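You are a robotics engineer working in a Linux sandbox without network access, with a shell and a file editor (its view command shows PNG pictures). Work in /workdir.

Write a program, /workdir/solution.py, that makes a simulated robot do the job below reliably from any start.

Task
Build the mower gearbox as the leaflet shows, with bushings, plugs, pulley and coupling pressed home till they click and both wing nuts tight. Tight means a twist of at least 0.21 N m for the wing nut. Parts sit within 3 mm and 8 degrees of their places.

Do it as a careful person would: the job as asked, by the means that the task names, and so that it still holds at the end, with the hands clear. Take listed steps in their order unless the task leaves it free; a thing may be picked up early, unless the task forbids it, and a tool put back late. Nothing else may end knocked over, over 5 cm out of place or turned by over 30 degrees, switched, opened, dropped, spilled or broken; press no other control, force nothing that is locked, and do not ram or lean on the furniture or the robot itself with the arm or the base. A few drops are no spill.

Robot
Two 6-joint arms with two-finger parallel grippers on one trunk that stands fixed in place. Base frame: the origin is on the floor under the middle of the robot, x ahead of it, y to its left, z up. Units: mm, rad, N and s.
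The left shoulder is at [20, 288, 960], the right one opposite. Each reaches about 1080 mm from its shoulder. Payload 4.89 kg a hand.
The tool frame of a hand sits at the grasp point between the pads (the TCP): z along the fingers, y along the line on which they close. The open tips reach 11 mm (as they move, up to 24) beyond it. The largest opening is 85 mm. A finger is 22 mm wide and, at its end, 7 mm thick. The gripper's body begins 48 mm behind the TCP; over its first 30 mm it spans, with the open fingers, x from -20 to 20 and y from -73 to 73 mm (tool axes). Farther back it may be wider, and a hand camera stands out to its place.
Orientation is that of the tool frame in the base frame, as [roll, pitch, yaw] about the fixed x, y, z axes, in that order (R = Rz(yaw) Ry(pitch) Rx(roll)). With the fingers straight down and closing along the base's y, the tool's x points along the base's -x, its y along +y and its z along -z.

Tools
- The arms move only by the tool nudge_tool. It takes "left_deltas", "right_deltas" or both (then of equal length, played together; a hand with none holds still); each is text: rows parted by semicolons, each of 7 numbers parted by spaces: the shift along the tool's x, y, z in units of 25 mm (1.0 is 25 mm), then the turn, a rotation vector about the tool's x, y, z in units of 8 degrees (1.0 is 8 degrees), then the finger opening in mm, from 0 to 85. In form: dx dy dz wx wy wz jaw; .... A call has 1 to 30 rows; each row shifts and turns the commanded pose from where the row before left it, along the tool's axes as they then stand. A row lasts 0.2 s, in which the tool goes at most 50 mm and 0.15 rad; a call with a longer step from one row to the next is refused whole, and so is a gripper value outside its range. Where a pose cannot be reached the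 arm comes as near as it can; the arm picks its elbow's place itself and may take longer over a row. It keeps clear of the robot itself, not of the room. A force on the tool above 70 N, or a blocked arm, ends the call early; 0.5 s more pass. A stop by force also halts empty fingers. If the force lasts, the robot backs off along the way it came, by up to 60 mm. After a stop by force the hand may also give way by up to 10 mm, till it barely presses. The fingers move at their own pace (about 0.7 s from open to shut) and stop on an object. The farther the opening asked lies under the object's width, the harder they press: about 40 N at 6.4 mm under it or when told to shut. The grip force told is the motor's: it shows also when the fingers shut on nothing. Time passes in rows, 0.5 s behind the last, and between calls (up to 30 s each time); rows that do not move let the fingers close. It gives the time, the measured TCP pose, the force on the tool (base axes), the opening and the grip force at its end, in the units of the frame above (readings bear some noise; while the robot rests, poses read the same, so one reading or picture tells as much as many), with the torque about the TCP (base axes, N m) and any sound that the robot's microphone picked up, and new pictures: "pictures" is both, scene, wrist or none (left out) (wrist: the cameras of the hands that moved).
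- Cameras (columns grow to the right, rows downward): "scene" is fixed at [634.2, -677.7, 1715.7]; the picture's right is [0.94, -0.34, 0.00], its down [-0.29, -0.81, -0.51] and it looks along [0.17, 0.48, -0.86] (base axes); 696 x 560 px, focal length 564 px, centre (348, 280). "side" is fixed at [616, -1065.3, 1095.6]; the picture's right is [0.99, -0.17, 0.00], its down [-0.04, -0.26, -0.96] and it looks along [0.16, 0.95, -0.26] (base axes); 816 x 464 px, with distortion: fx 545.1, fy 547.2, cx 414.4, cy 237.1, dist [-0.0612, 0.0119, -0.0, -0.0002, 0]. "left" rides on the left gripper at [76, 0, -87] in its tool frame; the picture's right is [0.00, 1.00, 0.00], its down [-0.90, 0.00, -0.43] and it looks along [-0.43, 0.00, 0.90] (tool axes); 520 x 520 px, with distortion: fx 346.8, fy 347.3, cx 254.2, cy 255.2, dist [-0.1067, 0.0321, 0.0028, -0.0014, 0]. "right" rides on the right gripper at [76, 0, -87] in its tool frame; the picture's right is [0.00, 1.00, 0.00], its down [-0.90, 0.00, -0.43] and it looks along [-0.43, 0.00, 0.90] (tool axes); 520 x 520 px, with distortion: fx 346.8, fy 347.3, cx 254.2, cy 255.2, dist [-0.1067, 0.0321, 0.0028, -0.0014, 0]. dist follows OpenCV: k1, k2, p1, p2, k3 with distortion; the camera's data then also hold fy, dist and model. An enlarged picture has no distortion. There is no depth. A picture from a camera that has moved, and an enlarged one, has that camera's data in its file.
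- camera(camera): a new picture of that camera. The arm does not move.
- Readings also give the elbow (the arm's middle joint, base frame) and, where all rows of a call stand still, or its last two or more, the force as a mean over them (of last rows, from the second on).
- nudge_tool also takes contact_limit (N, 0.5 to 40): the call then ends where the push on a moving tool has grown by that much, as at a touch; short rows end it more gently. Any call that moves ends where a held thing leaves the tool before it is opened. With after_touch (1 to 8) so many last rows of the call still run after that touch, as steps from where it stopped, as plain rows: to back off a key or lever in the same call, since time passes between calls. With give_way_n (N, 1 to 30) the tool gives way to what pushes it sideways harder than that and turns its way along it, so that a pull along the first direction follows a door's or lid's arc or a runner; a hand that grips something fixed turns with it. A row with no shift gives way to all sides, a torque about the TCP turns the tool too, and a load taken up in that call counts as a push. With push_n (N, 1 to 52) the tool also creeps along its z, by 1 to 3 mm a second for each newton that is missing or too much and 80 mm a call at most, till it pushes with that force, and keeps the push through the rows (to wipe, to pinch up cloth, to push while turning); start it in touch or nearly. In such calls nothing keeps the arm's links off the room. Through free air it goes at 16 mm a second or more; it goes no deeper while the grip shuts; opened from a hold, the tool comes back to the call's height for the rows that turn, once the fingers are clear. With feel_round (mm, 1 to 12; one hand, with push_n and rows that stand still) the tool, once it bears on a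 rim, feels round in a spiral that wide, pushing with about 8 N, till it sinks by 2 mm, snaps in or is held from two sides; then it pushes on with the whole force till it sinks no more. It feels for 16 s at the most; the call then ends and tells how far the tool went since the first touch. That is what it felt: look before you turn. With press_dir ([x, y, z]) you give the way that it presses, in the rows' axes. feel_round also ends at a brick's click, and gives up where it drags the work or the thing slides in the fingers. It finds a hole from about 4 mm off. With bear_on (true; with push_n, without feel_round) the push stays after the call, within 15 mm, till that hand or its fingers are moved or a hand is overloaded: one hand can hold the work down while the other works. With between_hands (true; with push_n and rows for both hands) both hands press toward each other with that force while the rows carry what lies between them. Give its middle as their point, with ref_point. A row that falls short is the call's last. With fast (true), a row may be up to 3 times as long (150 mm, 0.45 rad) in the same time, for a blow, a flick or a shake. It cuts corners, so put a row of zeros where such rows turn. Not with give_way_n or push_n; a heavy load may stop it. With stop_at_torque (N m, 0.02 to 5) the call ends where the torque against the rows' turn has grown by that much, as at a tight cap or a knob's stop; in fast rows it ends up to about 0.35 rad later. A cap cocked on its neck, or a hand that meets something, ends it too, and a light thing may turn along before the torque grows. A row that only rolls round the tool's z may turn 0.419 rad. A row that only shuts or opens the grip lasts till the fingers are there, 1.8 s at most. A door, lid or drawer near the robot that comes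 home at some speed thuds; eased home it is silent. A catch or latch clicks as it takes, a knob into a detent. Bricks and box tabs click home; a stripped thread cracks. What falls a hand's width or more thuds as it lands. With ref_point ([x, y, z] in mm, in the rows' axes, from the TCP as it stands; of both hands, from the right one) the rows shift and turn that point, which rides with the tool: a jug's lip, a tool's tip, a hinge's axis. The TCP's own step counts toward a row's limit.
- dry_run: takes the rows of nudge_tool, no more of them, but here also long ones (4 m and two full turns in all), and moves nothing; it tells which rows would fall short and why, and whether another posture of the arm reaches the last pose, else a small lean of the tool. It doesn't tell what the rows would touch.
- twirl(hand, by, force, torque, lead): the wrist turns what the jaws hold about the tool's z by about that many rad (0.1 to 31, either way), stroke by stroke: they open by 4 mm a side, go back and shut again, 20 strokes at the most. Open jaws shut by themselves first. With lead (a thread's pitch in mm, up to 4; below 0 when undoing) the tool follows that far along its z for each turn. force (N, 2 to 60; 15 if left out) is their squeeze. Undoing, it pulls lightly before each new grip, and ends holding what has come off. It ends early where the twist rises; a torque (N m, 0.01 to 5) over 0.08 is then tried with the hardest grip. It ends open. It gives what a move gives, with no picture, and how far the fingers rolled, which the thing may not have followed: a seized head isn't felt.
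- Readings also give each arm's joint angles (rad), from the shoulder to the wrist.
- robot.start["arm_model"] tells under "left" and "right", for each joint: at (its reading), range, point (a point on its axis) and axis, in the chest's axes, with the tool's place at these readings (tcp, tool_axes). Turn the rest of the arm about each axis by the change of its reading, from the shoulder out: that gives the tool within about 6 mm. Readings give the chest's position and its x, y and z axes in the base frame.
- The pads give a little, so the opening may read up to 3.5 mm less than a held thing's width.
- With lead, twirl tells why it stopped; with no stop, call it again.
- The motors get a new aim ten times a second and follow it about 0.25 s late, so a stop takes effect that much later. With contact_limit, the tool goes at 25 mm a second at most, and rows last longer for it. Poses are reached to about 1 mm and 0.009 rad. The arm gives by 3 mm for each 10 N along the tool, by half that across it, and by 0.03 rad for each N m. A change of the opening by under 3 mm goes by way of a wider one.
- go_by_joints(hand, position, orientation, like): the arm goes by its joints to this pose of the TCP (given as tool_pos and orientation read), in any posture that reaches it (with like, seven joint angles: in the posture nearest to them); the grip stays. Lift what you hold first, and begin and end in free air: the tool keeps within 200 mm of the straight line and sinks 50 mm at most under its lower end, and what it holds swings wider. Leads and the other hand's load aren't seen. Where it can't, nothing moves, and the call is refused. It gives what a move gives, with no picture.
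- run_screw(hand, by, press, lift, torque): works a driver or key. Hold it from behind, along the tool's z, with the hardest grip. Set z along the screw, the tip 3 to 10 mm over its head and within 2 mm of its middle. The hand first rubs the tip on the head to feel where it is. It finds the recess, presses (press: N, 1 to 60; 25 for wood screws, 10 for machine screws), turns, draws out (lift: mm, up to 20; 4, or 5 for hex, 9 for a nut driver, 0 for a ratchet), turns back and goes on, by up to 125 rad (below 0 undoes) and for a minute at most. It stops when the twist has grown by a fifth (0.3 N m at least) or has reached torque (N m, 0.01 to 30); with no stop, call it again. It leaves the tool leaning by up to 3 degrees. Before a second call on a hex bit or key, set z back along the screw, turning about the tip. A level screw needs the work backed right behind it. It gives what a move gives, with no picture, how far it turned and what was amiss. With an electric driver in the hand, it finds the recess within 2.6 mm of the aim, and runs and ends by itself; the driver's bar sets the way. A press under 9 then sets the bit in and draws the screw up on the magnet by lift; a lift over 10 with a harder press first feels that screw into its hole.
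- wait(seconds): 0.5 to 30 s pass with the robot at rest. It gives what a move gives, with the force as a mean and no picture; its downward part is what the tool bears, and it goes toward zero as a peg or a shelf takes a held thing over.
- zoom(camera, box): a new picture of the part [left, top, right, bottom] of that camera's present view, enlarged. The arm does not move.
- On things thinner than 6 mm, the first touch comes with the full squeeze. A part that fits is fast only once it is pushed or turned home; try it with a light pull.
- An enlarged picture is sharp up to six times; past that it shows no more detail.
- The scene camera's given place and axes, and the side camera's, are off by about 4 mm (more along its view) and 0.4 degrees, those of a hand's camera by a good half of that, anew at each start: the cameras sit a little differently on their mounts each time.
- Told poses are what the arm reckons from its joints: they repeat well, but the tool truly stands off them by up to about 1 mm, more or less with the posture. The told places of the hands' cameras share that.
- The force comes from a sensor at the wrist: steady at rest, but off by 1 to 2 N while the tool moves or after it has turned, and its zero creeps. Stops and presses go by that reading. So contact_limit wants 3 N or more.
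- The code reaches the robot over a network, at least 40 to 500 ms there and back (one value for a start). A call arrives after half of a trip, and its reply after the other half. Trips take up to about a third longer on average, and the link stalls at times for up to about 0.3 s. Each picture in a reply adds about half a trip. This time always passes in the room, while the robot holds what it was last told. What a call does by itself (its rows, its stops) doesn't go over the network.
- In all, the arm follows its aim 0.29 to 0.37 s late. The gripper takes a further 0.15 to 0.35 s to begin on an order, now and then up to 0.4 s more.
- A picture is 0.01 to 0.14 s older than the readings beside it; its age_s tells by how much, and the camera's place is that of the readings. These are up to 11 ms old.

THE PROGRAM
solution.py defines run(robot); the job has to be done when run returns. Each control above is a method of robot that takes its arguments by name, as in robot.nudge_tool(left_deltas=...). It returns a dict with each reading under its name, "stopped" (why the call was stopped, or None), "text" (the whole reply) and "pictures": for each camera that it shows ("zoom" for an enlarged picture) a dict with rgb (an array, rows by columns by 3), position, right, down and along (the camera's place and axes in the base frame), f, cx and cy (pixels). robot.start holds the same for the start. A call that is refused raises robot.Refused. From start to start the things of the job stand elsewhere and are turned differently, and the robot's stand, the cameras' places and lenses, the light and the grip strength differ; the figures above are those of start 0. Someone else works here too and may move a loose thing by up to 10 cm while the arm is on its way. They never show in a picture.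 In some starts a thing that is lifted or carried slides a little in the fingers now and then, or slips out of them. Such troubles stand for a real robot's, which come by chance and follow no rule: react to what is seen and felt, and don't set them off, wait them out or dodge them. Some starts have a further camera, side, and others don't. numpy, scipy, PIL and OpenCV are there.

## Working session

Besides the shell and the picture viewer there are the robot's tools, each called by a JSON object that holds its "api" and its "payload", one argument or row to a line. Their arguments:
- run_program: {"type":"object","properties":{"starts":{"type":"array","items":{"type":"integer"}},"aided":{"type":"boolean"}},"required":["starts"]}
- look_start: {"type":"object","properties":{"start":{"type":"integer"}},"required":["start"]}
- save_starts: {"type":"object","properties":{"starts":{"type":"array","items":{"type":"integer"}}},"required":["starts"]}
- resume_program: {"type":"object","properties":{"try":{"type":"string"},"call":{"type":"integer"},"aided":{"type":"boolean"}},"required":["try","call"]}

Start 0 reads:
clock: 0.0
left_tool_pos: [583.4, 121.9, 1094.7]
left_orientation: [3.141, 0.0, 3.14]
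left_contact_force: [0.0, 0.0, 0.0]
left_torque: [0.0, 0.0, 0.0]
left_grip_width: 85.2
left_gripper_force: 0.1
left_joint angles: [0.293, 0.23, 0.0, 1.435, 1.665, 1.571, 0.293]
left_elbow: [151.1, 385.1, 1374.1]
right_tool_pos: [522.7, -286.6, 1044.4]
right_orientation: [3.142, -0.002, -3.142]
right_contact_force: [0.0, 0.0, 0.0]
right_torque: [0.0, 0.0, 0.0]
right_grip_width: 85.2
right_gripper_force: 0.1
right_joint angles: [-0.002, -0.038, 0.0, 1.862, 1.822, 1.571, -0.002]
right_elbow: [42.9, -412.9, 1384.9]
chest position: [-0.1, 0.0, 960.1]
chest axes: [[1.0, 0.0, 0.0], [0.0, 1.0, 0.0], [0.0, 0.0, 1.0]]
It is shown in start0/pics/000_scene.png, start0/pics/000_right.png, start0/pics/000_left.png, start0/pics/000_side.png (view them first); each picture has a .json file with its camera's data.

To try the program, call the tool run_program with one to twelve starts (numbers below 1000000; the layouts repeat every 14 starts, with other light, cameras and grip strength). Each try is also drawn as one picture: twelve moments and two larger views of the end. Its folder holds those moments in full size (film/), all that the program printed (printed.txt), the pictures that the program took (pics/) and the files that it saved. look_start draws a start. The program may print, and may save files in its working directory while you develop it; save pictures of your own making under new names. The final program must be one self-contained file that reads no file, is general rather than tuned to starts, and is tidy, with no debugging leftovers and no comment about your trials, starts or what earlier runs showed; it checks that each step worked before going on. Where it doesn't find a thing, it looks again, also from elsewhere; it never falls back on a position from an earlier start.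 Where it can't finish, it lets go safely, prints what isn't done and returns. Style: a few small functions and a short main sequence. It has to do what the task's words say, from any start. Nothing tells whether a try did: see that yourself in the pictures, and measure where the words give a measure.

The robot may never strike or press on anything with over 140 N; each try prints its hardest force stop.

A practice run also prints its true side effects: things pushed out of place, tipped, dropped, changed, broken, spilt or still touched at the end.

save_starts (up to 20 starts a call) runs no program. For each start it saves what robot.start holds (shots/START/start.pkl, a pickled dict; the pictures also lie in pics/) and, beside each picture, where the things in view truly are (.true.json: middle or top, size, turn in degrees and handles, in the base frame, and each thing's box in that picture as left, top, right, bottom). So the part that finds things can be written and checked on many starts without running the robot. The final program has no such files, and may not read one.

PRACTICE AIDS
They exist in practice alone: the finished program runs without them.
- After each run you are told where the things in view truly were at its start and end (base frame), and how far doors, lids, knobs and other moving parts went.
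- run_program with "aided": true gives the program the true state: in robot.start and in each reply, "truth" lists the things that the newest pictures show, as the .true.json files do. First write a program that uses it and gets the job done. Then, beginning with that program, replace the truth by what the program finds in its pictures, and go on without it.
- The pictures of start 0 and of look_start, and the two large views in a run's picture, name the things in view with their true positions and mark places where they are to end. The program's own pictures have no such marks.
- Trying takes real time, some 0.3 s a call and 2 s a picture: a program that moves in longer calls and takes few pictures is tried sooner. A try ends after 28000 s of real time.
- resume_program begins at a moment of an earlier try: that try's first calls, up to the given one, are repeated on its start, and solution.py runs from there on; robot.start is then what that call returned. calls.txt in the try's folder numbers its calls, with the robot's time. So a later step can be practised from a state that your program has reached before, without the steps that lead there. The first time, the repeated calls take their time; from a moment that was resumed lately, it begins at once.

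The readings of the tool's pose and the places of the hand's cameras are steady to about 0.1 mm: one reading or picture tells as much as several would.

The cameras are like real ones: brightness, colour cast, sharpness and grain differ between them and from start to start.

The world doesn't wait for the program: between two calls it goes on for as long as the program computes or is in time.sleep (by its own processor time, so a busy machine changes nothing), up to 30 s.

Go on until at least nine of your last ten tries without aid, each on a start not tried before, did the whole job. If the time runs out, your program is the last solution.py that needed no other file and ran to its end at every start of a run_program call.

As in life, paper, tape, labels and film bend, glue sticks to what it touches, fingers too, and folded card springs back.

```bash
cd /workdir; ls -laR . | head -60; cat start0/pics/*.json; nproc; free -g; python3 -V
```

```text
.:
total 16
drwxr-xr-x  4 agent agent 4096 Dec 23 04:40 .
drwxr-xr-x 22 root  root  4096 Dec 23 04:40 ..
drwxr-xr-x  2 agent agent 4096 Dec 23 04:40 pics
drwxr-xr-x  3 agent agent 4096 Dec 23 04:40 start0

./pics:
total 8
drwxr-xr-x 2 agent agent 4096 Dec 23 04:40 .
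drwxr-xr-x 4 agent agent 4096 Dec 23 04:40 ..

./start0:
total 12
drwxr-xr-x 3 agent agent 4096 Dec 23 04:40 .
drwxr-xr-x 4 agent agent 4096 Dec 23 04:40 ..
drwxr-xr-x 2 agent agent 4096 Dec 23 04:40 pics

./start0/pics:
total 1884
drwxr-xr-x 2 agent agent   4096 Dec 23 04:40 .
drwxr-xr-x 3 agent agent   4096 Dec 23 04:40 ..
-rw-r--r-- 1 agent agent    267 Jan  1  1970 000_left.json
-rw-r--r-- 1 agent agent 333201 Jan  1  1970 000_left.png
-rw-r--r-- 1 agent agent    273 Jan  1  1970 000_right.json
-rw-r--r-- 1 agent agent 390574 Jan  1  1970 000_right.png
-rw-r--r-- 1 agent agent    197 Jan  1  1970 000_scene.json
-rw-r--r-- 1 agent agent 549741 Jan  1  1970 000_scene.png
-rw-r--r-- 1 agent agent    275 Jan  1  1970 000_side.json
-rw-r--r-- 1 agent agent 619895 Jan  1  1970 000_side.png
{"position": [507.2, 121.3, 1181.5], "right": [0.0002, 1.0, 0.0013], "down": [0.9028, -0.0007, 0.43], "along": [0.43, 0.001, -0.9028], "f": 346.8, "cx": 254.2, "cy": 255.2, "fy": 347.3, "dist": [-0.1067, 0.0321, 0.0028, -0.0014, 0], "model": "radial", "age_s": 0.035}{"position": [447.0, -287.0, 1131.6], "right": [-0.0009, 1.0, 0.0007], "down": [0.9031, 0.0005, 0.4295], "along": [0.4295, 0.0009, -0.9031], "f": 346.8, "cx": 254.2, "cy": 255.2, "fy": 347.3, "dist": [-0.1067, 0.0321, 0.0028, -0.0014, 0], "model": "radial", "age_s": 0.034}{"position": [634.2, -677.7, 1715.7], "right": [0.9407, -0.3394, 0.0], "down": [-0.2924, -0.8105, -0.5075], "along": [0.1722, 0.4774, -0.8617], "f": 564.2, "cx": 348.0, "cy": 280.0, "age_s": 0.046}{"position": [616.0, -1065.3, 1095.6], "right": [0.9856, -0.1689, 0.0], "down": [-0.0445, -0.2598, -0.9646], "along": [0.1629, 0.9508, -0.2636], "f": 545.1, "cx": 414.4, "cy": 237.1, "fy": 547.2, "dist": [-0.0612, 0.0119, -0.0, -0.0002, 0], "model": "radial", "age_s":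 0.041}2
               total        used        free      shared  buff/cache   available
Mem:               3           0           3           0           0           3
Swap:              0           0           0
Python 3.13.15
```

View /workdir/start0/pics/000_scene.png

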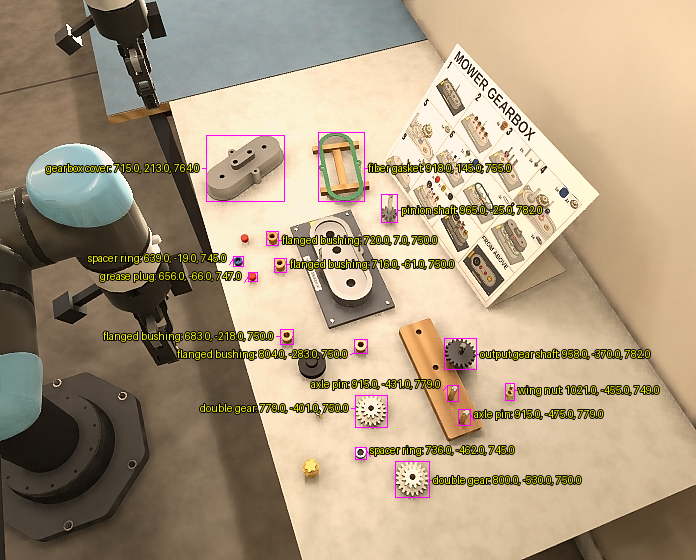

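View /workdir/start0/pics/000_right.png

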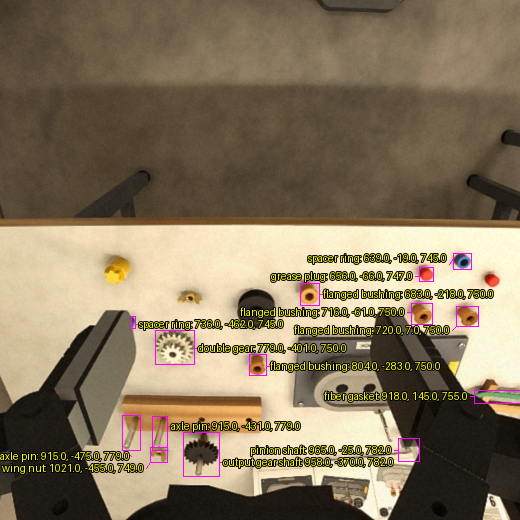

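View /workdir/start0/pics/000_left.png

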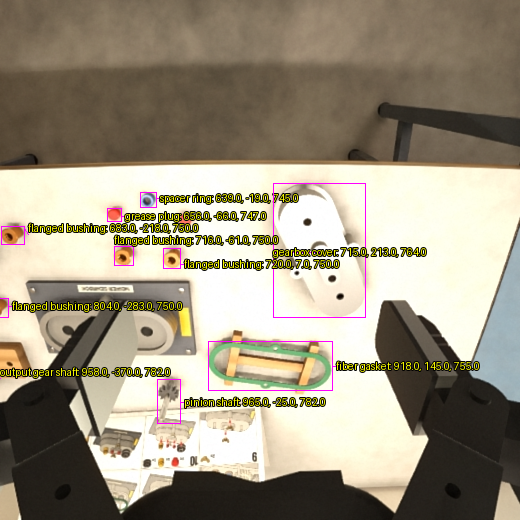

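View /workdir/start0/pics/000_side.png

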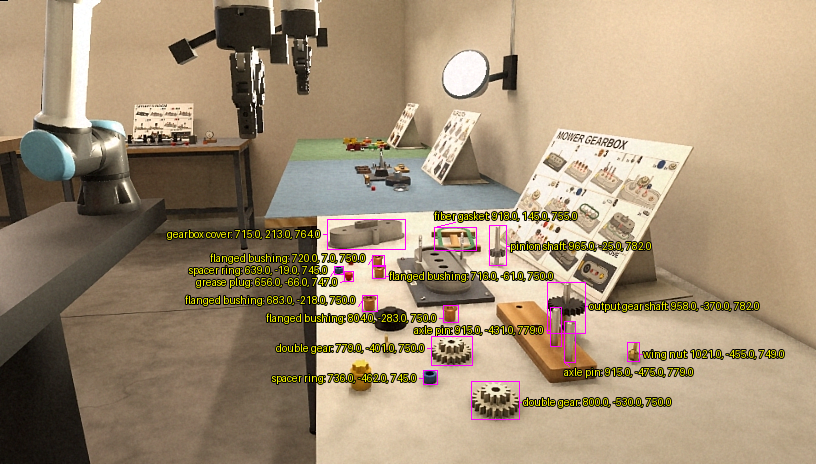

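{"api": "save_starts", "payload": {
  "starts": [0,1,2,3,4,5,6,7,8,9,10,11,12,13]
}}

```text
shots/0: start.pkl, pics/000_scene.true.json, pics/000_right.true.json, pics/000_left.true.json, pics/000_side.true.json
shots/1: start.pkl, pics/000_scene.true.json, pics/000_right.true.json, pics/000_left.true.json, pics/000_side.true.json
shots/2: start.pkl, pics/000_scene.true.json, pics/000_right.true.json, pics/000_left.true.json, pics/000_side.true.json
shots/3: start.pkl, pics/000_scene.true.json, pics/000_right.true.json, pics/000_left.true.json, pics/000_side.true.json
shots/4: start.pkl, pics/000_scene.true.json, pics/000_right.true.json, pics/000_left.true.json, pics/000_side.true.json
shots/5: start.pkl, pics/000_scene.true.json, pics/000_right.true.json, pics/000_left.true.json, pics/000_side.true.json
shots/6: start.pkl, pics/000_scene.true.json, pics/000_right.true.json, pics/000_left.true.json, pics/000_side.true.json
shots/7: start.pkl, pics/000_scene.true.json, pics/000_right.true.json, pics/000_left.true.json, pics/000_side.true.json
shots/8: start.pkl, pics/000_scene.true.json, pics/000_right.true.json, pics/000_left.true.json, pics/000_side.true.json
shots/9: start.pkl, pics/000_scene.true.json, pics/000_right.true.json, pics/000_left.true.json, pics/000_side.true.json
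shots/10: start.pkl, pics/000_scene.true.json, pics/000_right.true.json, pics/000_left.true.json, pics/000_side.true.json
shots/11: start.pkl, pics/000_scene.true.json, pics/000_right.true.json, pics/000_left.true.json, pics/000_side.true.json
shots/12: start.pkl, pics/000_scene.true.json, pics/000_right.true.json, pics/000_left.true.json, pics/000_side.true.json
shots/13: start.pkl, pics/000_scene.true.json, pics/000_right.true.json, pics/000_left.true.json, pics/000_side.true.json
```

```bash
cd /workdir; ls -la shots/0 shots/0/pics; cat shots/0/pics/000_scene.true.json; python3 -c "
import pickle
s=pickle.load(open('shots/0/start.pkl','rb'))
for k,v in s.items():
    if k=='pictures':
        for c,p in v.items(): print(c,{a:(b.shape if hasattr(b,'shape') else b) for a,b in p.items()})
    else: print(k,':',v)
"; pip list 2>/dev/null
```

```text
shots/0:
total 3856
drwxr-xr-x  3 agent agent    4096 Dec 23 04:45 .
drwxr-xr-x 16 agent agent    4096 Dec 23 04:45 ..
drwxr-xr-x  2 agent agent    4096 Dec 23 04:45 pics
-rw-r--r--  1 agent agent 3932921 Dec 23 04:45 start.pkl

shots/0/pics:
total 1900
drwxr-xr-x 2 agent agent   4096 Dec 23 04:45 .
drwxr-xr-x 3 agent agent   4096 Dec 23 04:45 ..
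-rw-r--r-- 1 agent agent    267 Jan  1  1970 000_left.json
-rw-r--r-- 1 agent agent 333280 Jan  1  1970 000_left.png
-rw-r--r-- 1 agent agent   2595 Jan  1  1970 000_left.true.json
-rw-r--r-- 1 agent agent    273 Jan  1  1970 000_right.json
-rw-r--r-- 1 agent agent 389467 Jan  1  1970 000_right.png
-rw-r--r-- 1 agent agent   2716 Jan  1  1970 000_right.true.json
-rw-r--r-- 1 agent agent    197 Jan  1  1970 000_scene.json
-rw-r--r-- 1 agent agent 540890 Jan  1  1970 000_scene.png
-rw-r--r-- 1 agent agent   2774 Jan  1  1970 000_scene.true.json
-rw-r--r-- 1 agent agent    275 Jan  1  1970 000_side.json
-rw-r--r-- 1 agent agent 627874 Jan  1  1970 000_side.png
-rw-r--r-- 1 agent agent   2774 Jan  1  1970 000_side.true.json
{"time_s": 0.0, "things": [{"name": "pinion shaft", "centre": [965.0, -25.0, 782.0], "size": [35.0, 35.0, 83.0], "yaw": -145.0, "tilt": 0, "foot_top_z": [740.0, 823.0], "box": [381, 194, 397, 222]}, {"name": "output gear shaft", "centre": [958.0, -370.0, 782.0], "size": [54.0, 54.0, 83.0], "yaw": 139.0, "tilt": 0, "foot_top_z": [740.0, 823.0], "box": [444, 338, 476, 369]}, {"name": "axle pin", "centre": [915.0, -431.0, 779.0], "size": [10.0, 10.0, 66.0], "yaw": -90.0, "tilt": 0, "foot_top_z": [746.0, 812.0], "box": [447, 385, 458, 401]}, {"name": "double gear", "centre": [779.0, -401.0, 750.0], "size": [54.0, 54.0, 21.0], "yaw": 22.0, "tilt": 0, "foot_top_z": [740.0, 761.0], "box": [355, 395, 387, 427]}, {"name": "spacer ring", "centre": [639.0, -19.0, 745.0], "size": [18.0, 18.0, 11.0], "yaw": -112.0, "tilt": 0, "foot_top_z": [740.0, 751.0], "box": [233, 256, 243, 266]}, {"name": "axle pin", "centre": [915.0, -475.0, 779.0], "size": [10.0, 10.0, 66.0], "yaw": -90.0, "tilt": 0, "foot_top_z": [746.0, 812.0], "box": [458, 409, 470, 425]}, {"name": "double gear",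 "centre": [800.0, -530.0, 750.0], "size": [54.0, 54.0, 21.0], "yaw": 114.0, "tilt": 0, "foot_top_z": [740.0, 761.0], "box": [395, 461, 429, 497]}, {"name": "spacer ring", "centre": [736.0, -462.0, 745.0], "size": [18.0, 18.0, 11.0], "yaw": -97.0, "tilt": 0, "foot_top_z": [740.0, 751.0], "box": [355, 447, 366, 459]}, {"name": "fiber gasket", "centre": [918.0, 145.0, 755.0], "size": [204.0, 98.0, 2.0], "yaw": -100.0, "tilt": 0, "foot_top_z": [754.0, 755.0], "box": [318, 132, 364, 201]}, {"name": "gearbox cover", "centre": [715.0, 213.0, 764.0], "size": [204.0, 98.0, 48.0], "yaw": -154.0, "tilt": 0, "foot_top_z": [740.0, 788.0], "box": [206, 135, 284, 201]}, {"name": "flanged bushing", "centre": [716.0, -61.0, 750.0], "size": [24.0, 24.0, 21.0], "yaw": 95.0, "tilt": 0, "foot_top_z": [740.0, 761.0], "box": [274, 258, 286, 272]}, {"name": "flanged bushing", "centre": [683.0, -218.0, 750.0], "size": [24.0, 24.0, 21.0], "yaw": -75.0, "tilt": 0, "foot_top_z": [740.0, 761.0], "box": [280, 329, 293, 344]}, {"name": "flanged bushing", "centre": [804.0, -283.0, 750.0], "size": [24.0, 24.0, 21.0], "yaw": -81.0, "tilt": 0, "foot_top_z": [740.0, 761.0], "box": [354, 339, 367, 353]}, {"name": "flanged bushing", "centre": [720.0, 7.0, 750.0], "size": [24.0, 24.0, 21.0], "yaw": 40.0, "tilt": 0, "foot_top_z": [740.0, 761.0], "box": [266, 231, 278, 245]}, {"name": "wing nut", "centre": [1021.0, -455.0, 749.0], "size": [32.0, 14.0, 19.0], "yaw": 49.0, "tilt": 0, "foot_top_z": [740.0, 759.0], "box": [505, 383, 514, 400]}, {"name": "grease plug", "centre": [656.0, -66.0, 747.0], "size": [16.0, 16.0, 15.0], "yaw": -103.0, "tilt": 0, "foot_top_z": [740.0, 755.0], "box": [248, 272, 257, 281]}]}stopped : None
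text : clock: 0.0
left_tool_pos: [583.4, 121.9, 1094.7]
left_orientation: [3.141, 0.0, 3.14]
left_contact_force: [0.0, 0.0, 0.0]
left_torque: [0.0, 0.0, 0.0]
left_grip_width: 85.2
left_gripper_force: 0.1
left_joint angles: [0.293, 0.23, 0.0, 1.435, 1.665, 1.571, 0.293]
left_elbow: [151.1, 385.1, 1374.1]
right_tool_pos: [522.7, -286.6, 1044.4]
right_orientation: [3.142, -0.002, -3.142]
right_contact_force: [0.0, 0.0, 0.0]
right_torque: [0.0, 0.0, 0.0]
right_grip_width: 85.2
right_gripper_force: 0.1
right_joint angles: [-0.002, -0.038, 0.0, 1.862, 1.822, 1.571, -0.002]
right_elbow: [42.9, -412.9, 1384.9]
chest position: [-0.1, 0.0, 960.1]
chest axes: [[1.0, 0.0, 0.0], [0.0, 1.0, 0.0], [0.0, 0.0, 1.0]]
clock : 0.0
left_tool_pos : [583.4, 121.9, 1094.7]
left_orientation : [3.141, 0.0, 3.14]
left_contact_force : [0.0, 0.0, 0.0]
left_torque : [0.0, 0.0, 0.0]
left_grip_width : 85.2
left_gripper_force : 0.1
left_joint angles : [0.293, 0.23, 0.0, 1.435, 1.665, 1.571, 0.293]
left_elbow : [151.1, 385.1, 1374.1]
right_tool_pos : [522.7, -286.6, 1044.4]
right_orientation : [3.142, -0.002, -3.142]
right_contact_force : [0.0, 0.0, 0.0]
right_torque : [0.0, 0.0, 0.0]
right_grip_width : 85.2
right_gripper_force : 0.1
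right_joint angles : [-0.002, -0.038, 0.0, 1.862, 1.822, 1.571, -0.002]
right_elbow : [42.9, -412.9, 1384.9]
chest position : [-0.1, 0.0, 960.1]
chest axes : [[1.0, 0.0, 0.0], [0.0, 1.0, 0.0], [0.0, 0.0, 1.0]]
scene {'position': (3,), 'right': (3,), 'down': (3,), 'along': (3,), 'f': 564.2, 'cx': 348.0, 'cy': 280.0, 'age_s': 0.046, 'rgb': (560, 696, 3)}
right {'position': (3,), 'right': (3,), 'down': (3,), 'along': (3,), 'f': 346.8, 'cx': 254.2, 'cy': 255.2, 'fy': 347.3, 'dist': (5,), 'model': 'radial', 'age_s': 0.034, 'rgb': (520, 520, 3)}
left {'position': (3,), 'right': (3,), 'down': (3,), 'along': (3,), 'f': 346.8, 'cx': 254.2, 'cy': 255.2, 'fy': 347.3, 'dist': (5,), 'model': 'radial', 'age_s': 0.035, 'rgb': (520, 520, 3)}
side {'position': (3,), 'right': (3,), 'down': (3,), 'along': (3,), 'f': 545.1, 'cx': 414.4, 'cy': 237.1, 'fy': 547.2, 'dist': (5,), 'model': 'radial', 'age_s': 0.041, 'rgb': (464, 816, 3)}
arm_model : {'left': {'at': [0.29356, 0.23056, 0.0, 1.43431, 1.6647, 1.57149, 0.29269], 'range': [[-2.96706, 2.96706], [-1.65806, 1.95477], [0.0, 0.0], [0.03491, 2.86234], [-1.15192, 4.76475], [-2.96706, 2.96706], [-3.05433, 3.05433]], 'point': [[60.0, 420.0, 0.0], [20.1, 287.9, 0.0], [20.1, 287.9, 0.0], [151.0, 385.2, 413.7], [524.5, 272.3, 376.9], [487.8, 150.7, 376.9], [583.5, 121.8, 276.8]], 'axis': [[0.0, 0.0, -1.0], [0.2893, 0.9572, 0.0], [0.0, 0.0, 0.0], [0.2893, 0.9572, 0.0], [-0.2893, -0.9572, 0.0], [0.9572, -0.2893, -0.0003], [0.0001, -0.0007, 1.0]], 'slides': [False, False, False, False, False, False, False], 'tcp': [583.5, 121.9, 134.8], 'tool_axes': [[-1.0, 0.0009, 0.0001], [0.0009, 1.0, 0.0007], [-0.0001, 0.0007, -1.0]]}, 'right': {'at': [-0.00175, -0.03927, 0.0, 1.86296, 1.82282, 1.57027, -0.00157], 'range': [[-2.96706, 2.96706], [-1.65806, 1.95477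], [0.0, 0.0], [0.03491, 2.86234], [-1.15192, 4.76475], [-2.96706, 2.96706], [-3.05433, 3.05433]], 'point': [[60.0, -420.0, 0.0], [60.2, -282.0, 0.0], [60.2, -282.0, 0.0], [43.4, -413.0, 424.7], [422.9, -413.6, 326.6], [423.1, -286.6, 326.6], [523.0, -286.8, 226.5]], 'axis': [[0.0, 0.0, 1.0], [0.0017, 1.0, 0.0], [0.0, 0.0, 0.0], [0.0017, 1.0, 0.0], [-0.0017, -1.0, 0.0], [-1.0, 0.0017, 0.0009], [-0.0009, 0.0006, -1.0]], 'slides': [False, False, False, False, False, False, False], 'tcp': [522.9, -286.7, 84.4], 'tool_axes': [[-1.0, 0.0002, 0.0009], [0.0002, 1.0, 0.0006], [-0.0009, 0.0006, -1.0]]}}
```

{"api": "look_start", "payload": {
  "start": 1
}}

```text
clock: 0.0
left_tool_pos: [661.2, 218.5, 1041.8]
left_orientation: [3.141, 0.0, 3.14]
left_contact_force: [0.0, 0.0, 0.0]
left_torque: [0.0, 0.0, 0.0]
left_grip_width: 85.1
left_gripper_force: 0.0
left_joint angles: [0.11, 0.325, 0.0, 1.449, 1.773, 1.571, 0.11]
left_elbow: [194.2, 397.9, 1362.9]
right_tool_pos: [618.8, -329.9, 1058.6]
right_orientation: [3.142, 0.0, -3.142]
right_contact_force: [0.0, 0.0, 0.0]
right_torque: [0.0, 0.0, 0.0]
right_grip_width: 85.1
right_gripper_force: 0.1
right_joint angles: [-0.079, 0.157, 0.0, 1.618, 1.773, 1.571, -0.079]
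right_elbow: [126.1, -418.0, 1380.0]
chest position: [0.2, 0.1, 959.9]
chest axes: [[1.0, -0.0004, 0.0], [0.0004, 1.0, 0.0], [0.0, 0.0, 1.0]]
pictures: runs/002_start1/pics/000_scene.png, runs/002_start1/pics/000_right.png, runs/002_start1/pics/000_left.png, runs/002_start1/pics/000_side.png
```

```bash
cd /workdir; python3 -c "
from PIL import Image
ims=[Image.open(f'shots/{i}/pics/000_scene.png') for i in range(14)]
print([i.size for i in ims])
for k in range(0,14,6):
    W=Image.new('RGB',(696*3,560*2))
    for j,im in enumerate(ims[k:k+6]): W.paste(im,((j%3)*696,(j//3)*560))
    W.save(f'/tmp/m{k}.png')
"; ls shots/*/pics | grep -c side.png; python3 -c "import numpy,scipy,cv2,PIL;print(numpy.__version__,scipy.__version__,cv2.__version__,PIL.__version__)"; python3 -c "import matplotlib"; python3 -c "import torch"; python3 -c "import sklearn"; which gcc g++
```

```text
[(696, 560), (696, 560), (696, 560), (696, 560), (696, 560), (696, 560), (696, 560), (696, 560), (696, 560), (696, 560), (696, 560), (696, 560), (696, 560), (696, 560)]
14
2.3.5 1.16.1 4.12.0 12.3.0Traceback (most recent call last):
  File "<string>", line 1, in <module>
    import matplotlib
ModuleNotFoundError: No module named 'matplotlib'
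Traceback (most recent call last):
  File "<string>", line 1, in <module>
    import torch
ModuleNotFoundError: No module named 'torch'
Traceback (most recent call last):
  File "<string>", line 1, in <module>
    import sklearn
ModuleNotFoundError: No module named 'sklearn'
which: no gcc in (/usr/local/sbin:/usr/local/bin:/usr/sbin:/usr/bin:/sbin:/bin)
which: no g++ in (/usr/local/sbin:/usr/local/bin:/usr/sbin:/usr/bin:/sbin:/bin)
```

View /tmp/m0.png

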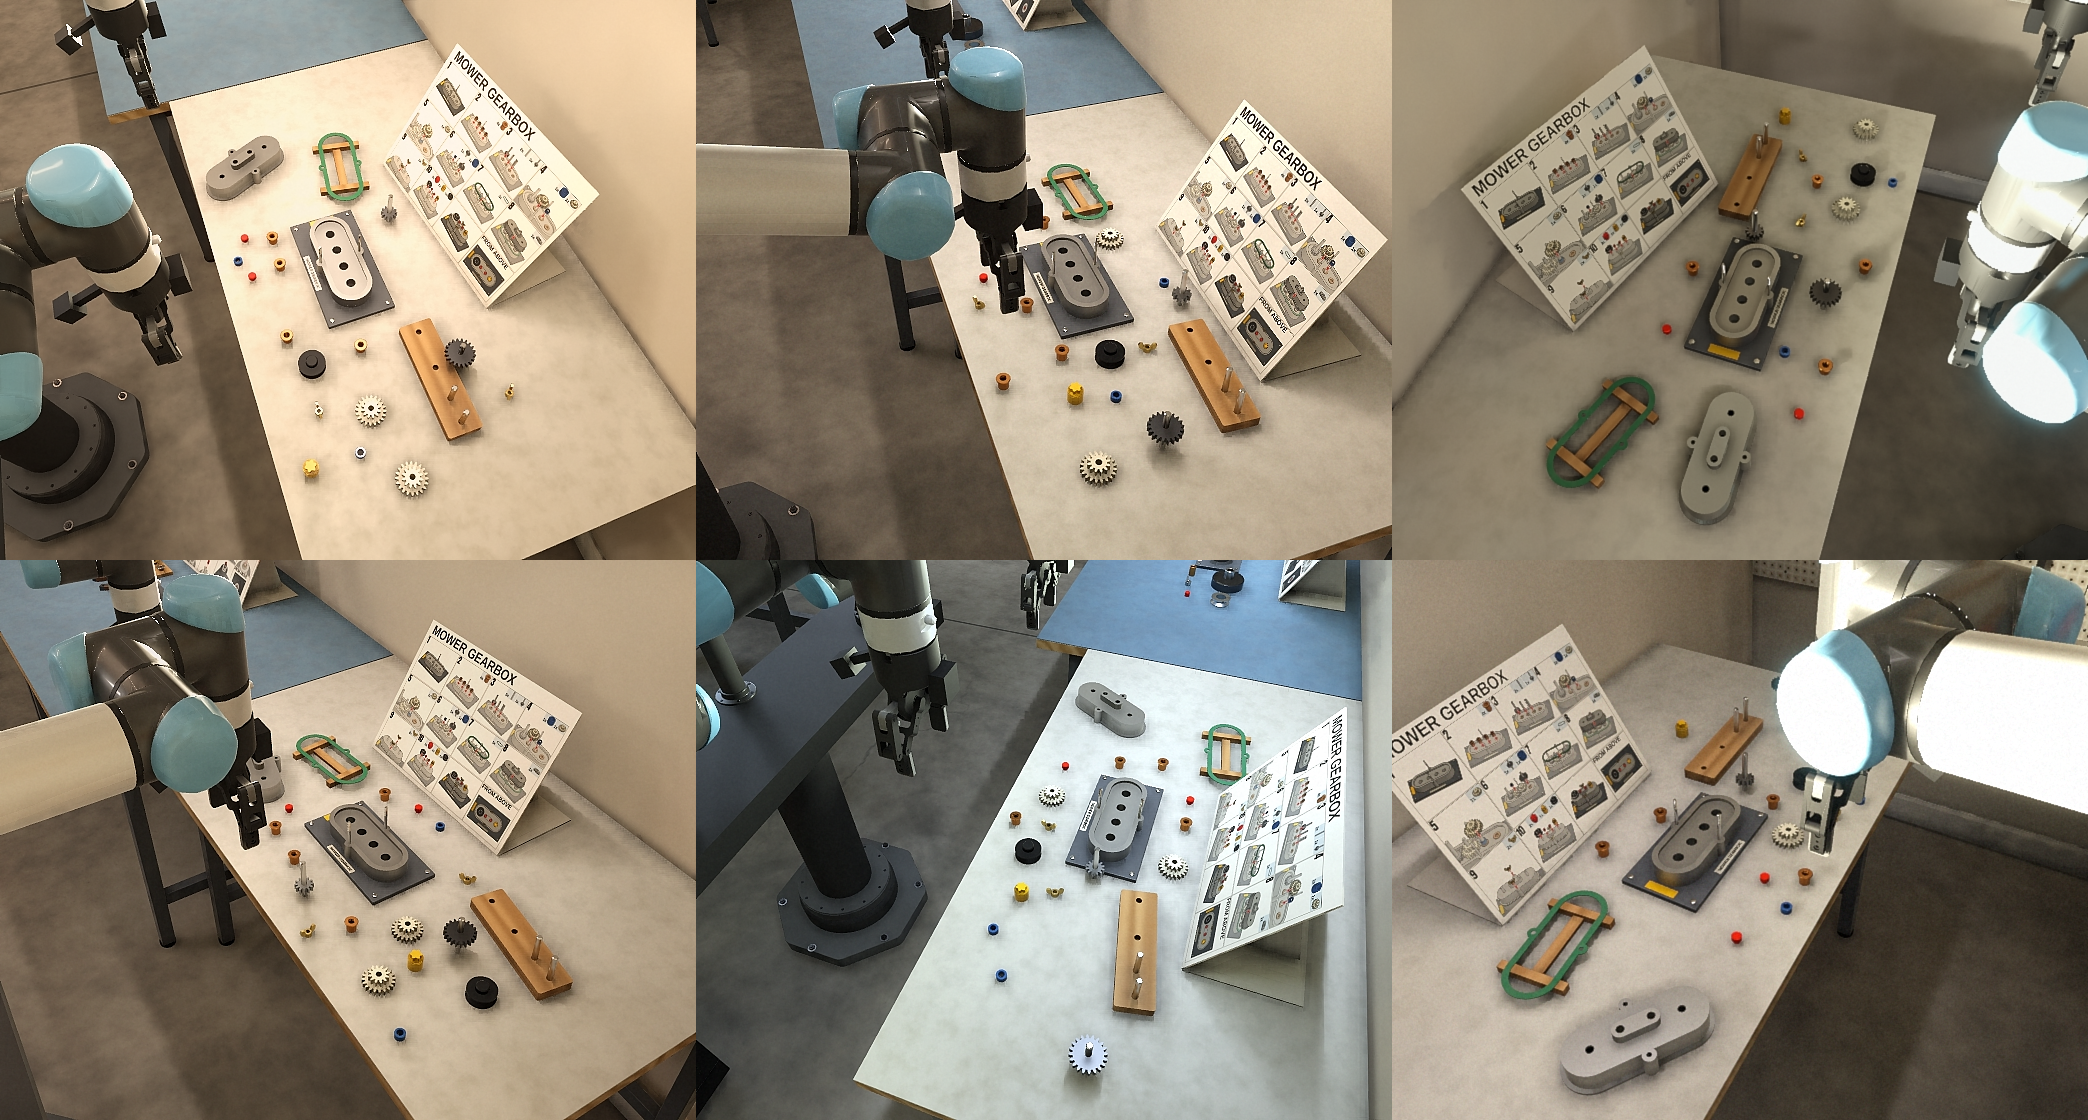

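View /workdir/runs/002_start1/pics/000_scene.png

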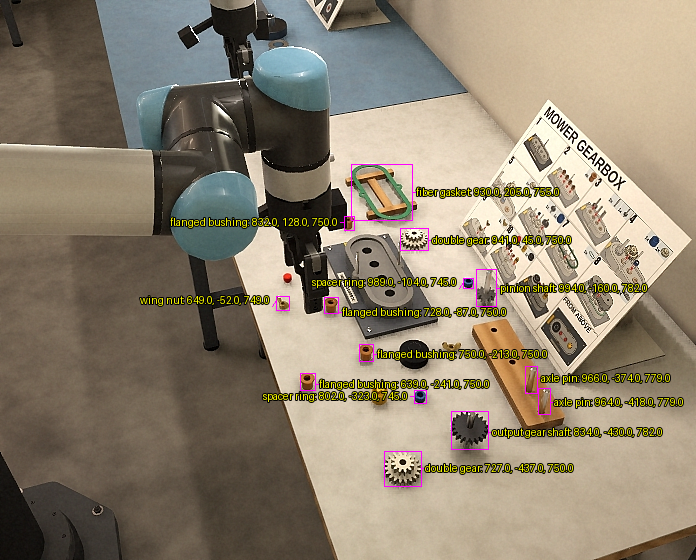

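```bash
cd /workdir; python3 -c "
import pickle,json
import numpy as np
np.set_printoptions(precision=3,suppress=True)
for i in range(14):
    s=pickle.load(open(f'shots/{i}/start.pkl','rb'))
    print(i,s['left_tool_pos'],s['right_tool_pos'],s['chest position'],s['chest axes'][0])
    for c,p in s['pictures'].items(): print('   ',c,p['position'],p['along'],p['f'],p['cx'],p['cy'],p.get('dist'),p['rgb'].shape)
    th={}
    for c in ['scene','side','left','right']:
        try:
            t=json.load(open(f'shots/{i}/pics/000_{c}.true.json'))
        except: continue
        for x in t['things']: th[(x['name'],tuple(x['centre']))]=x
    for k,x in sorted(th.items()): print('      ',x['name'],x['centre'],x['size'],x['yaw'],x['foot_top_z'])
" > /tmp/all.txt; head -80 /tmp/all.txt; grep -v '^       ' /tmp/all.txt | tail -60; grep '^       ' /tmp/all.txt | sed 's/\[.*//' | sort | uniq -c
```

```text
0 [583.4, 121.9, 1094.7] [522.7, -286.6, 1044.4] [-0.1, 0.0, 960.1] [1.0, 0.0, 0.0]
    scene [ 634.2 -677.7 1715.7] [ 0.172  0.477 -0.862] 564.2 348.0 280.0 None (560, 696, 3)
    right [ 447.  -287.  1131.6] [ 0.429  0.001 -0.903] 346.8 254.2 255.2 [-0.107  0.032  0.003 -0.001  0.   ] (520, 520, 3)
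    left [ 507.2  121.3 1181.5] [ 0.43   0.001 -0.903] 346.8 254.2 255.2 [-0.107  0.032  0.003 -0.001  0.   ] (520, 520, 3)
    side [  616.  -1065.3  1095.6] [ 0.163  0.951 -0.264] 545.1 414.4 237.1 [-0.061  0.012 -0.    -0.     0.   ] (464, 816, 3)
       axle pin [915.0, -475.0, 779.0] [10.0, 10.0, 66.0] -90.0 [746.0, 812.0]
       axle pin [915.0, -431.0, 779.0] [10.0, 10.0, 66.0] -90.0 [746.0, 812.0]
       double gear [779.0, -401.0, 750.0] [54.0, 54.0, 21.0] 22.0 [740.0, 761.0]
       double gear [800.0, -530.0, 750.0] [54.0, 54.0, 21.0] 114.0 [740.0, 761.0]
       fiber gasket [918.0, 145.0, 755.0] [204.0, 98.0, 2.0] -100.0 [754.0, 755.0]
       flanged bushing [683.0, -218.0, 750.0] [24.0, 24.0, 21.0] -75.0 [740.0, 761.0]
       flanged bushing [716.0, -61.0, 750.0] [24.0, 24.0, 21.0] 95.0 [740.0, 761.0]
       flanged bushing [720.0, 7.0, 750.0] [24.0, 24.0, 21.0] 40.0 [740.0, 761.0]
       flanged bushing [804.0, -283.0, 750.0] [24.0, 24.0, 21.0] -81.0 [740.0, 761.0]
       gearbox cover [715.0, 213.0, 764.0] [204.0, 98.0, 48.0] -154.0 [740.0, 788.0]
       grease plug [656.0, -66.0, 747.0] [16.0, 16.0, 15.0] -103.0 [740.0, 755.0]
       output gear shaft [958.0, -370.0, 782.0] [54.0, 54.0, 83.0] 139.0 [740.0, 823.0]
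       pinion shaft [965.0, -25.0, 782.0] [35.0, 35.0, 83.0] -145.0 [740.0, 823.0]
       spacer ring [639.0, -19.0, 745.0] [18.0, 18.0, 11.0] -112.0 [740.0, 751.0]
       spacer ring [736.0, -462.0, 745.0] [18.0, 18.0, 11.0] -97.0 [740.0, 751.0]
       wing nut [1021.0, -455.0, 749.0] [32.0, 14.0, 19.0] 49.0 [740.0, 759.0]
1 [661.2, 218.5, 1041.8] [618.8, -329.9, 1058.6] [0.2, 0.1, 959.9] [1.0, -0.0004, 0.0]
    scene [  446.5 -1019.3  1718.9] [ 0.23   0.697 -0.679] 769.3 348.0 280.0 None (560, 696, 3)
    right [ 542.9 -330.3 1145.7] [ 0.43  -0.    -0.903] 346.8 254.2 255.2 [-0.107  0.032  0.003 -0.001  0.   ] (520, 520, 3)
    left [ 585.9  217.8 1128.4] [ 0.43  -0.001 -0.903] 346.8 254.2 255.2 [-0.107  0.032  0.003 -0.001  0.   ] (520, 520, 3)
    side [ 298.7 -849.  1114.9] [ 0.507  0.804 -0.31 ] 593.9 414.4 237.1 [-0.061  0.012 -0.    -0.     0.   ] (464, 816, 3)
       axle pin [964.0, -418.0, 779.0] [10.0, 10.0, 66.0] -93.0 [746.0, 812.0]
       axle pin [966.0, -374.0, 779.0] [10.0, 10.0, 66.0] -93.0 [746.0, 812.0]
       double gear [727.0, -437.0, 750.0] [54.0, 54.0, 21.0] -38.0 [740.0, 761.0]
       double gear [941.0, 45.0, 750.0] [54.0, 54.0, 21.0] 153.0 [740.0, 761.0]
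       fiber gasket [930.0, 205.0, 755.0] [204.0, 98.0, 2.0] -88.0 [754.0, 755.0]
       flanged bushing [639.0, -241.0, 750.0] [24.0, 24.0, 21.0] -58.0 [740.0, 761.0]
       flanged bushing [728.0, -87.0, 750.0] [24.0, 24.0, 21.0] -10.0 [740.0, 761.0]
       flanged bushing [750.0, -213.0, 750.0] [24.0, 24.0, 21.0] -159.0 [740.0, 761.0]
       flanged bushing [832.0, 128.0, 750.0] [24.0, 24.0, 21.0] -101.0 [740.0, 761.0]
       gearbox cover [774.0, 359.0, 764.0] [204.0, 98.0, 48.0] -92.0 [740.0, 788.0]
       grease plug [725.0, 68.0, 747.0] [16.0, 16.0, 15.0] -71.0 [740.0, 755.0]
       output gear shaft [834.0, -430.0, 782.0] [54.0, 54.0, 83.0] 11.0 [740.0, 823.0]
       pinion shaft [994.0, -160.0, 782.0] [35.0, 35.0, 83.0] -55.0 [740.0, 823.0]
       spacer ring [802.0, -323.0, 745.0] [18.0, 18.0, 11.0] -144.0 [740.0, 751.0]
       spacer ring [989.0, -104.0, 745.0] [18.0, 18.0, 11.0] 171.0 [740.0, 751.0]
       wing nut [649.0, -52.0, 749.0] [32.0, 14.0, 19.0] 114.0 [740.0, 759.0]
2 [560.5, 5.5, 1066.0] [514.4, -473.9, 1064.7] [0.0, -0.1, 960.0] [1.0, 0.0, 0.0]
    scene [ 668.2  469.9 1720.7] [ 0.193 -0.551 -0.812] 670.7 348.0 280.0 None (560, 696, 3)
    right [ 439.2 -473.7 1151.8] [ 0.431 -0.001 -0.902] 346.8 254.2 255.2 [-0.107  0.032  0.003 -0.001  0.   ] (520, 520, 3)
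    left [ 485.1    6.1 1152.7] [ 0.433 -0.003 -0.901] 346.8 254.2 255.2 [-0.107  0.032  0.003 -0.001  0.   ] (520, 520, 3)
    side [ 765.9  817.8 1116.6] [ 0.115 -0.958 -0.264] 586.9 414.4 237.1 [-0.061  0.012 -0.    -0.     0.   ] (464, 816, 3)
       axle pin [965.0, -525.0, 779.0] [10.0, 10.0, 66.0] -90.0 [746.0, 812.0]
       axle pin [965.0, -481.0, 779.0] [10.0, 10.0, 66.0] -90.0 [746.0, 812.0]
       double gear [765.0, -413.0, 750.0] [54.0, 54.0, 21.0] -110.0 [740.0, 761.0]
       double gear [779.0, -645.0, 750.0] [54.0, 54.0, 21.0] -97.0 [740.0, 761.0]
       fiber gasket [1009.0, 154.0, 755.0] [204.0, 98.0, 2.0] -107.0 [754.0, 755.0]
       flanged bushing [698.0, -282.0, 750.0] [24.0, 24.0, 21.0] 107.0 [740.0, 761.0]
       flanged bushing [714.0, -61.0, 750.0] [24.0, 24.0, 21.0] 108.0 [740.0, 761.0]
       flanged bushing [836.0, -460.0, 750.0] [24.0, 24.0, 21.0] 95.0 [740.0, 761.0]
       flanged bushing [991.0, -178.0, 750.0] [24.0, 24.0, 21.0] -54.0 [740.0, 761.0]
       gearbox cover [826.0, 134.0, 764.0] [204.0, 98.0, 48.0] -88.0 [740.0, 788.0]
       grease plug [987.0, -46.0, 747.0] [16.0, 16.0, 15.0] 4.0 [740.0, 755.0]
       output gear shaft [748.0, -180.0, 782.0] [54.0, 54.0, 83.0] -65.0 [740.0, 823.0]
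       pinion shaft [909.0, -286.0, 782.0] [35.0, 35.0, 83.0] 136.0 [740.0, 823.0]
       spacer ring [693.0, -511.0, 745.0] [18.0, 18.0, 11.0] -129.0 [740.0, 751.0]
       spacer ring [785.0, -71.0, 745.0] [18.0, 18.0, 11.0] 78.0 [740.0, 751.0]
       wing nut [838.0, -352.0, 749.0] [32.0, 14.0, 19.0] 75.0 [740.0, 759.0]
3 [567.3, 237.5, 1038.3] [499.7, -253.6, 1122.1] [0.1, -0.1, 959.9] [1.0, -0.0004, 0.0]
    scene [ 244.2 -948.9 1738.7] [ 0.386  0.634 -0.67 ] 769.3 348.0 280.0 None (560, 696, 3)
    right [ 423.6 -253.7 1208.9] [ 0.43   0.001 -0.903] 346.8 254.2 255.2 [-0.107  0.032  0.003 -0.001  0.   ] (520, 520, 3)
    left [ 491.2  237.1 1125.7] [ 0.429  0.001 -0.903] 346.8 254.2 255.2 [-0.107  0.032  0.003 -0.001  0.   ] (520, 520, 3)
    side [  85.2 -728.3 1113.1] [ 0.719  0.647 -0.256] 593.9 414.4 237.1 [-0.061  0.012 -0.    -0.     0.   ] (464, 816, 3)
       axle pin [906.0, -466.0, 779.0] [10.0, 10.0, 66.0] -99.0 [746.0, 812.0]
       axle pin [913.0, -422.0, 779.0] [10.0, 10.0, 66.0] -99.0 [746.0, 812.0]
       double gear [680.0, -319.0, 750.0] [54.0, 54.0, 21.0] -111.0 [740.0, 761.0]
       double gear [780.0, -255.0, 750.0] [54.0, 54.0, 21.0] -119.0 [740.0, 761.0]
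       fiber gasket [913.0, 225.0, 755.0] [204.0, 98.0, 2.0] -84.0 [754.0, 755.0]
       flanged bushing [699.0, -3.0, 750.0] [24.0, 24.0, 21.0] -16.0 [740.0, 761.0]
       flanged bushing [702.0, -200.0, 750.0] [24.0, 24.0, 21.0] 18.0 [740.0, 761.0]
       flanged bushing [707.0, 89.0, 750.0] [24.0, 24.0, 21.0] 50.0 [740.0, 761.0]
       flanged bushing [944.0, 62.0, 750.0] [24.0, 24.0, 21.0] -117.0 [740.0, 761.0]
       gearbox cover [763.0, 275.0, 764.0] [204.0, 98.0, 48.0] 75.0 [740.0, 788.0]
       grease plug [979.0, -7.0, 747.0] [16.0, 16.0, 15.0] -23.0 [740.0, 755.0]
       output gear shaft [826.0, -335.0, 782.0] [54.0, 54.0, 83.0] -7.0 [740.0, 823.0]
2 [560.5, 5.5, 1066.0] [514.4, -473.9, 1064.7] [0.0, -0.1, 960.0] [1.0, 0.0, 0.0]
    scene [ 668.2  469.9 1720.7] [ 0.193 -0.551 -0.812] 670.7 348.0 280.0 None (560, 696, 3)
    right [ 439.2 -473.7 1151.8] [ 0.431 -0.001 -0.902] 346.8 254.2 255.2 [-0.107  0.032  0.003 -0.001  0.   ] (520, 520, 3)
    left [ 485.1    6.1 1152.7] [ 0.433 -0.003 -0.901] 346.8 254.2 255.2 [-0.107  0.032  0.003 -0.001  0.   ] (520, 520, 3)
    side [ 765.9  817.8 1116.6] [ 0.115 -0.958 -0.264] 586.9 414.4 237.1 [-0.061  0.012 -0.    -0.     0.   ] (464, 816, 3)
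3 [567.3, 237.5, 1038.3] [499.7, -253.6, 1122.1] [0.1, -0.1, 959.9] [1.0, -0.0004, 0.0]
    scene [ 244.2 -948.9 1738.7] [ 0.386  0.634 -0.67 ] 769.3 348.0 280.0 None (560, 696, 3)
    right [ 423.6 -253.7 1208.9] [ 0.43   0.001 -0.903] 346.8 254.2 255.2 [-0.107  0.032  0.003 -0.001  0.   ] (520, 520, 3)
    left [ 491.2  237.1 1125.7] [ 0.429  0.001 -0.903] 346.8 254.2 255.2 [-0.107  0.032  0.003 -0.001  0.   ] (520, 520, 3)
    side [  85.2 -728.3 1113.1] [ 0.719  0.647 -0.256] 593.9 414.4 237.1 [-0.061  0.012 -0.    -0.     0.   ] (464, 816, 3)
4 [606.5, 132.3, 1057.7] [611.2, -331.8, 1114.5] [0.0, -0.0, 959.9] [1.0, -0.0004, 0.0]
    scene [ 937.8 -816.  1604.2] [-0.211  0.61  -0.764] 575.9 348.0 280.0 None (560, 696, 3)
    right [ 534.9 -331.3 1201.2] [ 0.431 -0.002 -0.902] 346.8 254.2 255.2 [-0.107  0.032  0.003 -0.001  0.   ] (520, 520, 3)
    left [ 529.8  132.9 1144.6] [ 0.429 -0.002 -0.903] 346.8 254.2 255.2 [-0.107  0.032  0.003 -0.001  0.   ] (520, 520, 3)
    side [ 190.1 -835.9 1296.1] [ 0.614  0.656 -0.439] 593.9 414.4 237.1 [-0.061  0.012 -0.    -0.     0.   ] (464, 816, 3)
5 [544.9, 131.7, 1063.9] [666.7, -446.9, 1062.5] [0.1, 0.2, 960.0] [1.0, -0.0004, 0.0]
    scene [ 397.9  637.5 1504.3] [ 0.34  -0.649 -0.681] 673.0 348.0 280.0 None (560, 696, 3)
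    right [ 591.  -446.3 1149.5] [ 0.43  -0.001 -0.903] 346.8 254.2 255.2 [-0.107  0.032  0.003 -0.001  0.   ] (520, 520, 3)
    left [ 468.8  132.1 1150.8] [ 0.431 -0.001 -0.902] 346.8 254.2 255.2 [-0.107  0.032  0.003 -0.001  0.   ] (520, 520, 3)
    side [ 182.1 -847.4 1182.9] [ 0.603  0.724 -0.336] 565.7 414.4 237.1 [-0.061  0.012 -0.    -0.     0.   ] (464, 816, 3)
6 [518.7, 213.2, 1035.5] [645.2, -300.0, 1046.3] [-0.0, 0.1, 960.0] [1.0, -0.0004, 0.0]
    scene [ 633.5  486.  1701.9] [ 0.147 -0.495 -0.856] 635.3 348.0 280.0 None (560, 696, 3)
    right [ 569.8 -300.  1133.3] [ 0.429  0.001 -0.903] 346.8 254.2 255.2 [-0.107  0.032  0.003 -0.001  0.   ] (520, 520, 3)
    left [ 443.6  213.4 1122.2] [ 0.43   0.001 -0.903] 346.8 254.2 255.2 [-0.107  0.032  0.003 -0.001  0.   ] (520, 520, 3)
    side [ 310.3  711.3 1228.7] [ 0.504 -0.778 -0.375] 593.9 414.4 237.1 [-0.061  0.012 -0.    -0.     0.   ] (464, 816, 3)
7 [608.7, 231.6, 1096.3] [513.3, -226.4, 1064.9] [0.1, 0.1, 960.0] [1.0, -0.0004, 0.0]
    scene [ 101.9  320.5 1562.9] [ 0.637 -0.377 -0.673] 638.3 348.0 280.0 None (560, 696, 3)
    right [ 436.6 -226.7 1151.9] [ 0.432  0.001 -0.902] 346.8 254.2 255.2 [-0.107  0.032  0.003 -0.001  0.   ] (520, 520, 3)
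    left [ 531.9  231.2 1183.1] [ 0.434 -0.001 -0.901] 346.8 254.2 255.2 [-0.107  0.032  0.003 -0.001  0.   ] (520, 520, 3)
    side [  479.5 -1028.4  1095.6] [ 0.312  0.91  -0.275] 533.0 414.4 237.1 [-0.061  0.012 -0.    -0.     0.   ] (464, 816, 3)
8 [552.0, 95.9, 1090.8] [624.3, -422.0, 1047.5] [-0.1, 0.1, 960.1] [1.0, 0.0, 0.0]
    scene [ 417.3  684.6 1469.4] [ 0.377 -0.676 -0.633] 702.3 348.0 280.0 None (560, 696, 3)
    right [ 548.1 -421.9 1134.5] [ 0.431  0.    -0.902] 346.8 254.2 255.2 [-0.107  0.032  0.003 -0.001  0.   ] (520, 520, 3)
    left [ 475.5   95.9 1177.5] [ 0.431 -0.001 -0.902] 346.8 254.2 255.2 [-0.107  0.032  0.003 -0.001  0.   ] (520, 520, 3)
    side [  625.8 -1002.1  1121.9] [ 0.169  0.949 -0.268] 590.1 414.4 237.1 [-0.061  0.012 -0.    -0.     0.   ] (464, 816, 3)
9 [542.7, 141.8, 1075.2] [549.1, -348.5, 1026.0] [-0.1, 0.0, 960.0] [1.0, 0.0, 0.0]
    scene [ 566.3  448.3 1736.5] [ 0.204 -0.451 -0.869] 699.6 348.0 280.0 None (560, 696, 3)
    right [ 472.9 -348.8 1112.9] [ 0.431  0.    -0.902] 346.8 254.2 255.2 [-0.107  0.032  0.003 -0.001  0.   ] (520, 520, 3)
    left [ 466.   141.4 1162.3] [ 0.432 -0.    -0.902] 346.8 254.2 255.2 [-0.107  0.032  0.003 -0.001  0.   ] (520, 520, 3)
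    side [  90.7 -808.  1132.3] [ 0.705  0.642 -0.301] 593.9 414.4 237.1 [-0.061  0.012 -0.    -0.     0.   ] (464, 816, 3)
10 [537.3, 159.8, 1086.4] [575.3, -362.6, 1017.1] [0.0, 0.0, 960.0] [1.0, 0.0, 0.0]
    scene [ 517.5  660.9 1501. ] [ 0.283 -0.693 -0.662] 568.5 348.0 280.0 None (560, 696, 3)
    right [ 499.  -363.1 1104.1] [ 0.431 -0.001 -0.902] 346.8 254.2 255.2 [-0.107  0.032  0.003 -0.001  0.   ] (520, 520, 3)
    left [ 461.2  158.9 1173.2] [ 0.431 -0.001 -0.902] 346.8 254.2 255.2 [-0.107  0.032  0.003 -0.001  0.   ] (520, 520, 3)
    side [   4.6  922.4 1285.4] [ 0.619 -0.721 -0.31 ] 593.9 414.4 237.1 [-0.061  0.012 -0.    -0.     0.   ] (464, 816, 3)
11 [552.5, 93.0, 1056.2] [630.8, -343.2, 1033.1] [-0.0, 0.1, 960.0] [1.0, -0.0004, 0.0]
    scene [ 612.6 -809.6 1593.6] [ 0.099  0.634 -0.767] 544.5 348.0 280.0 None (560, 696, 3)
    right [ 554.5 -342.7 1119.9] [ 0.431  0.    -0.902] 346.8 254.2 255.2 [-0.107  0.032  0.003 -0.001  0.   ] (520, 520, 3)
    left [ 476.1   93.5 1143.3] [ 0.428  0.001 -0.903] 346.8 254.2 255.2 [-0.107  0.032  0.003 -0.001  0.   ] (520, 520, 3)
    side [ 212.4  658.9 1291.8] [ 0.53  -0.735 -0.424] 593.9 414.4 237.1 [-0.061  0.012 -0.    -0.     0.   ] (464, 816, 3)
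12 [544.3, 133.9, 1033.6] [514.1, -327.7, 1103.7] [0.0, -0.1, 960.0] [1.0, 0.0, 0.0]
    scene [ 568.8  584.2 1634.1] [ 0.192 -0.623 -0.758] 663.8 348.0 280.0 None (560, 696, 3)
    right [ 438.5 -327.9 1190.5] [ 0.43   0.    -0.903] 346.8 254.2 255.2 [-0.107  0.032  0.003 -0.001  0.   ] (520, 520, 3)
    left [ 469.5  134.  1120.5] [ 0.429  0.    -0.903] 346.8 254.2 255.2 [-0.107  0.032  0.003 -0.001  0.   ] (520, 520, 3)
    side [ 244.5  737.1 1103.5] [ 0.565 -0.793 -0.227] 593.9 414.4 237.1 [-0.061  0.012 -0.    -0.     0.   ] (464, 816, 3)
13 [473.8, 28.9, 1104.8] [489.5, -373.2, 1031.9] [0.1, -0.1, 960.1] [1.0, 0.0, 0.0]
    scene [ 408.7 -740.6 1670. ] [ 0.417  0.498 -0.76 ] 649.6 348.0 280.0 None (560, 696, 3)
    right [ 414.3 -373.3 1118.8] [ 0.431  0.    -0.902] 346.8 254.2 255.2 [-0.107  0.032  0.003 -0.001  0.   ] (520, 520, 3)
    left [ 398.7   28.8 1191.5] [ 0.432 -0.001 -0.902] 346.8 254.2 255.2 [-0.107  0.032  0.003 -0.001  0.   ] (520, 520, 3)
    side [ 106.7  621.8 1103.2] [ 0.696 -0.68  -0.229] 593.9 414.4 237.1 [-0.061  0.012 -0.    -0.     0.   ] (464, 816, 3)
     28        axle pin 
     28        double gear 
     14        fiber gasket 
     56        flanged bushing 
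     14        gearbox cover 
     14        grease plug 
     14        output gear shaft 
     14        pinion shaft 
     28        spacer ring 
     14        wing nut 
```

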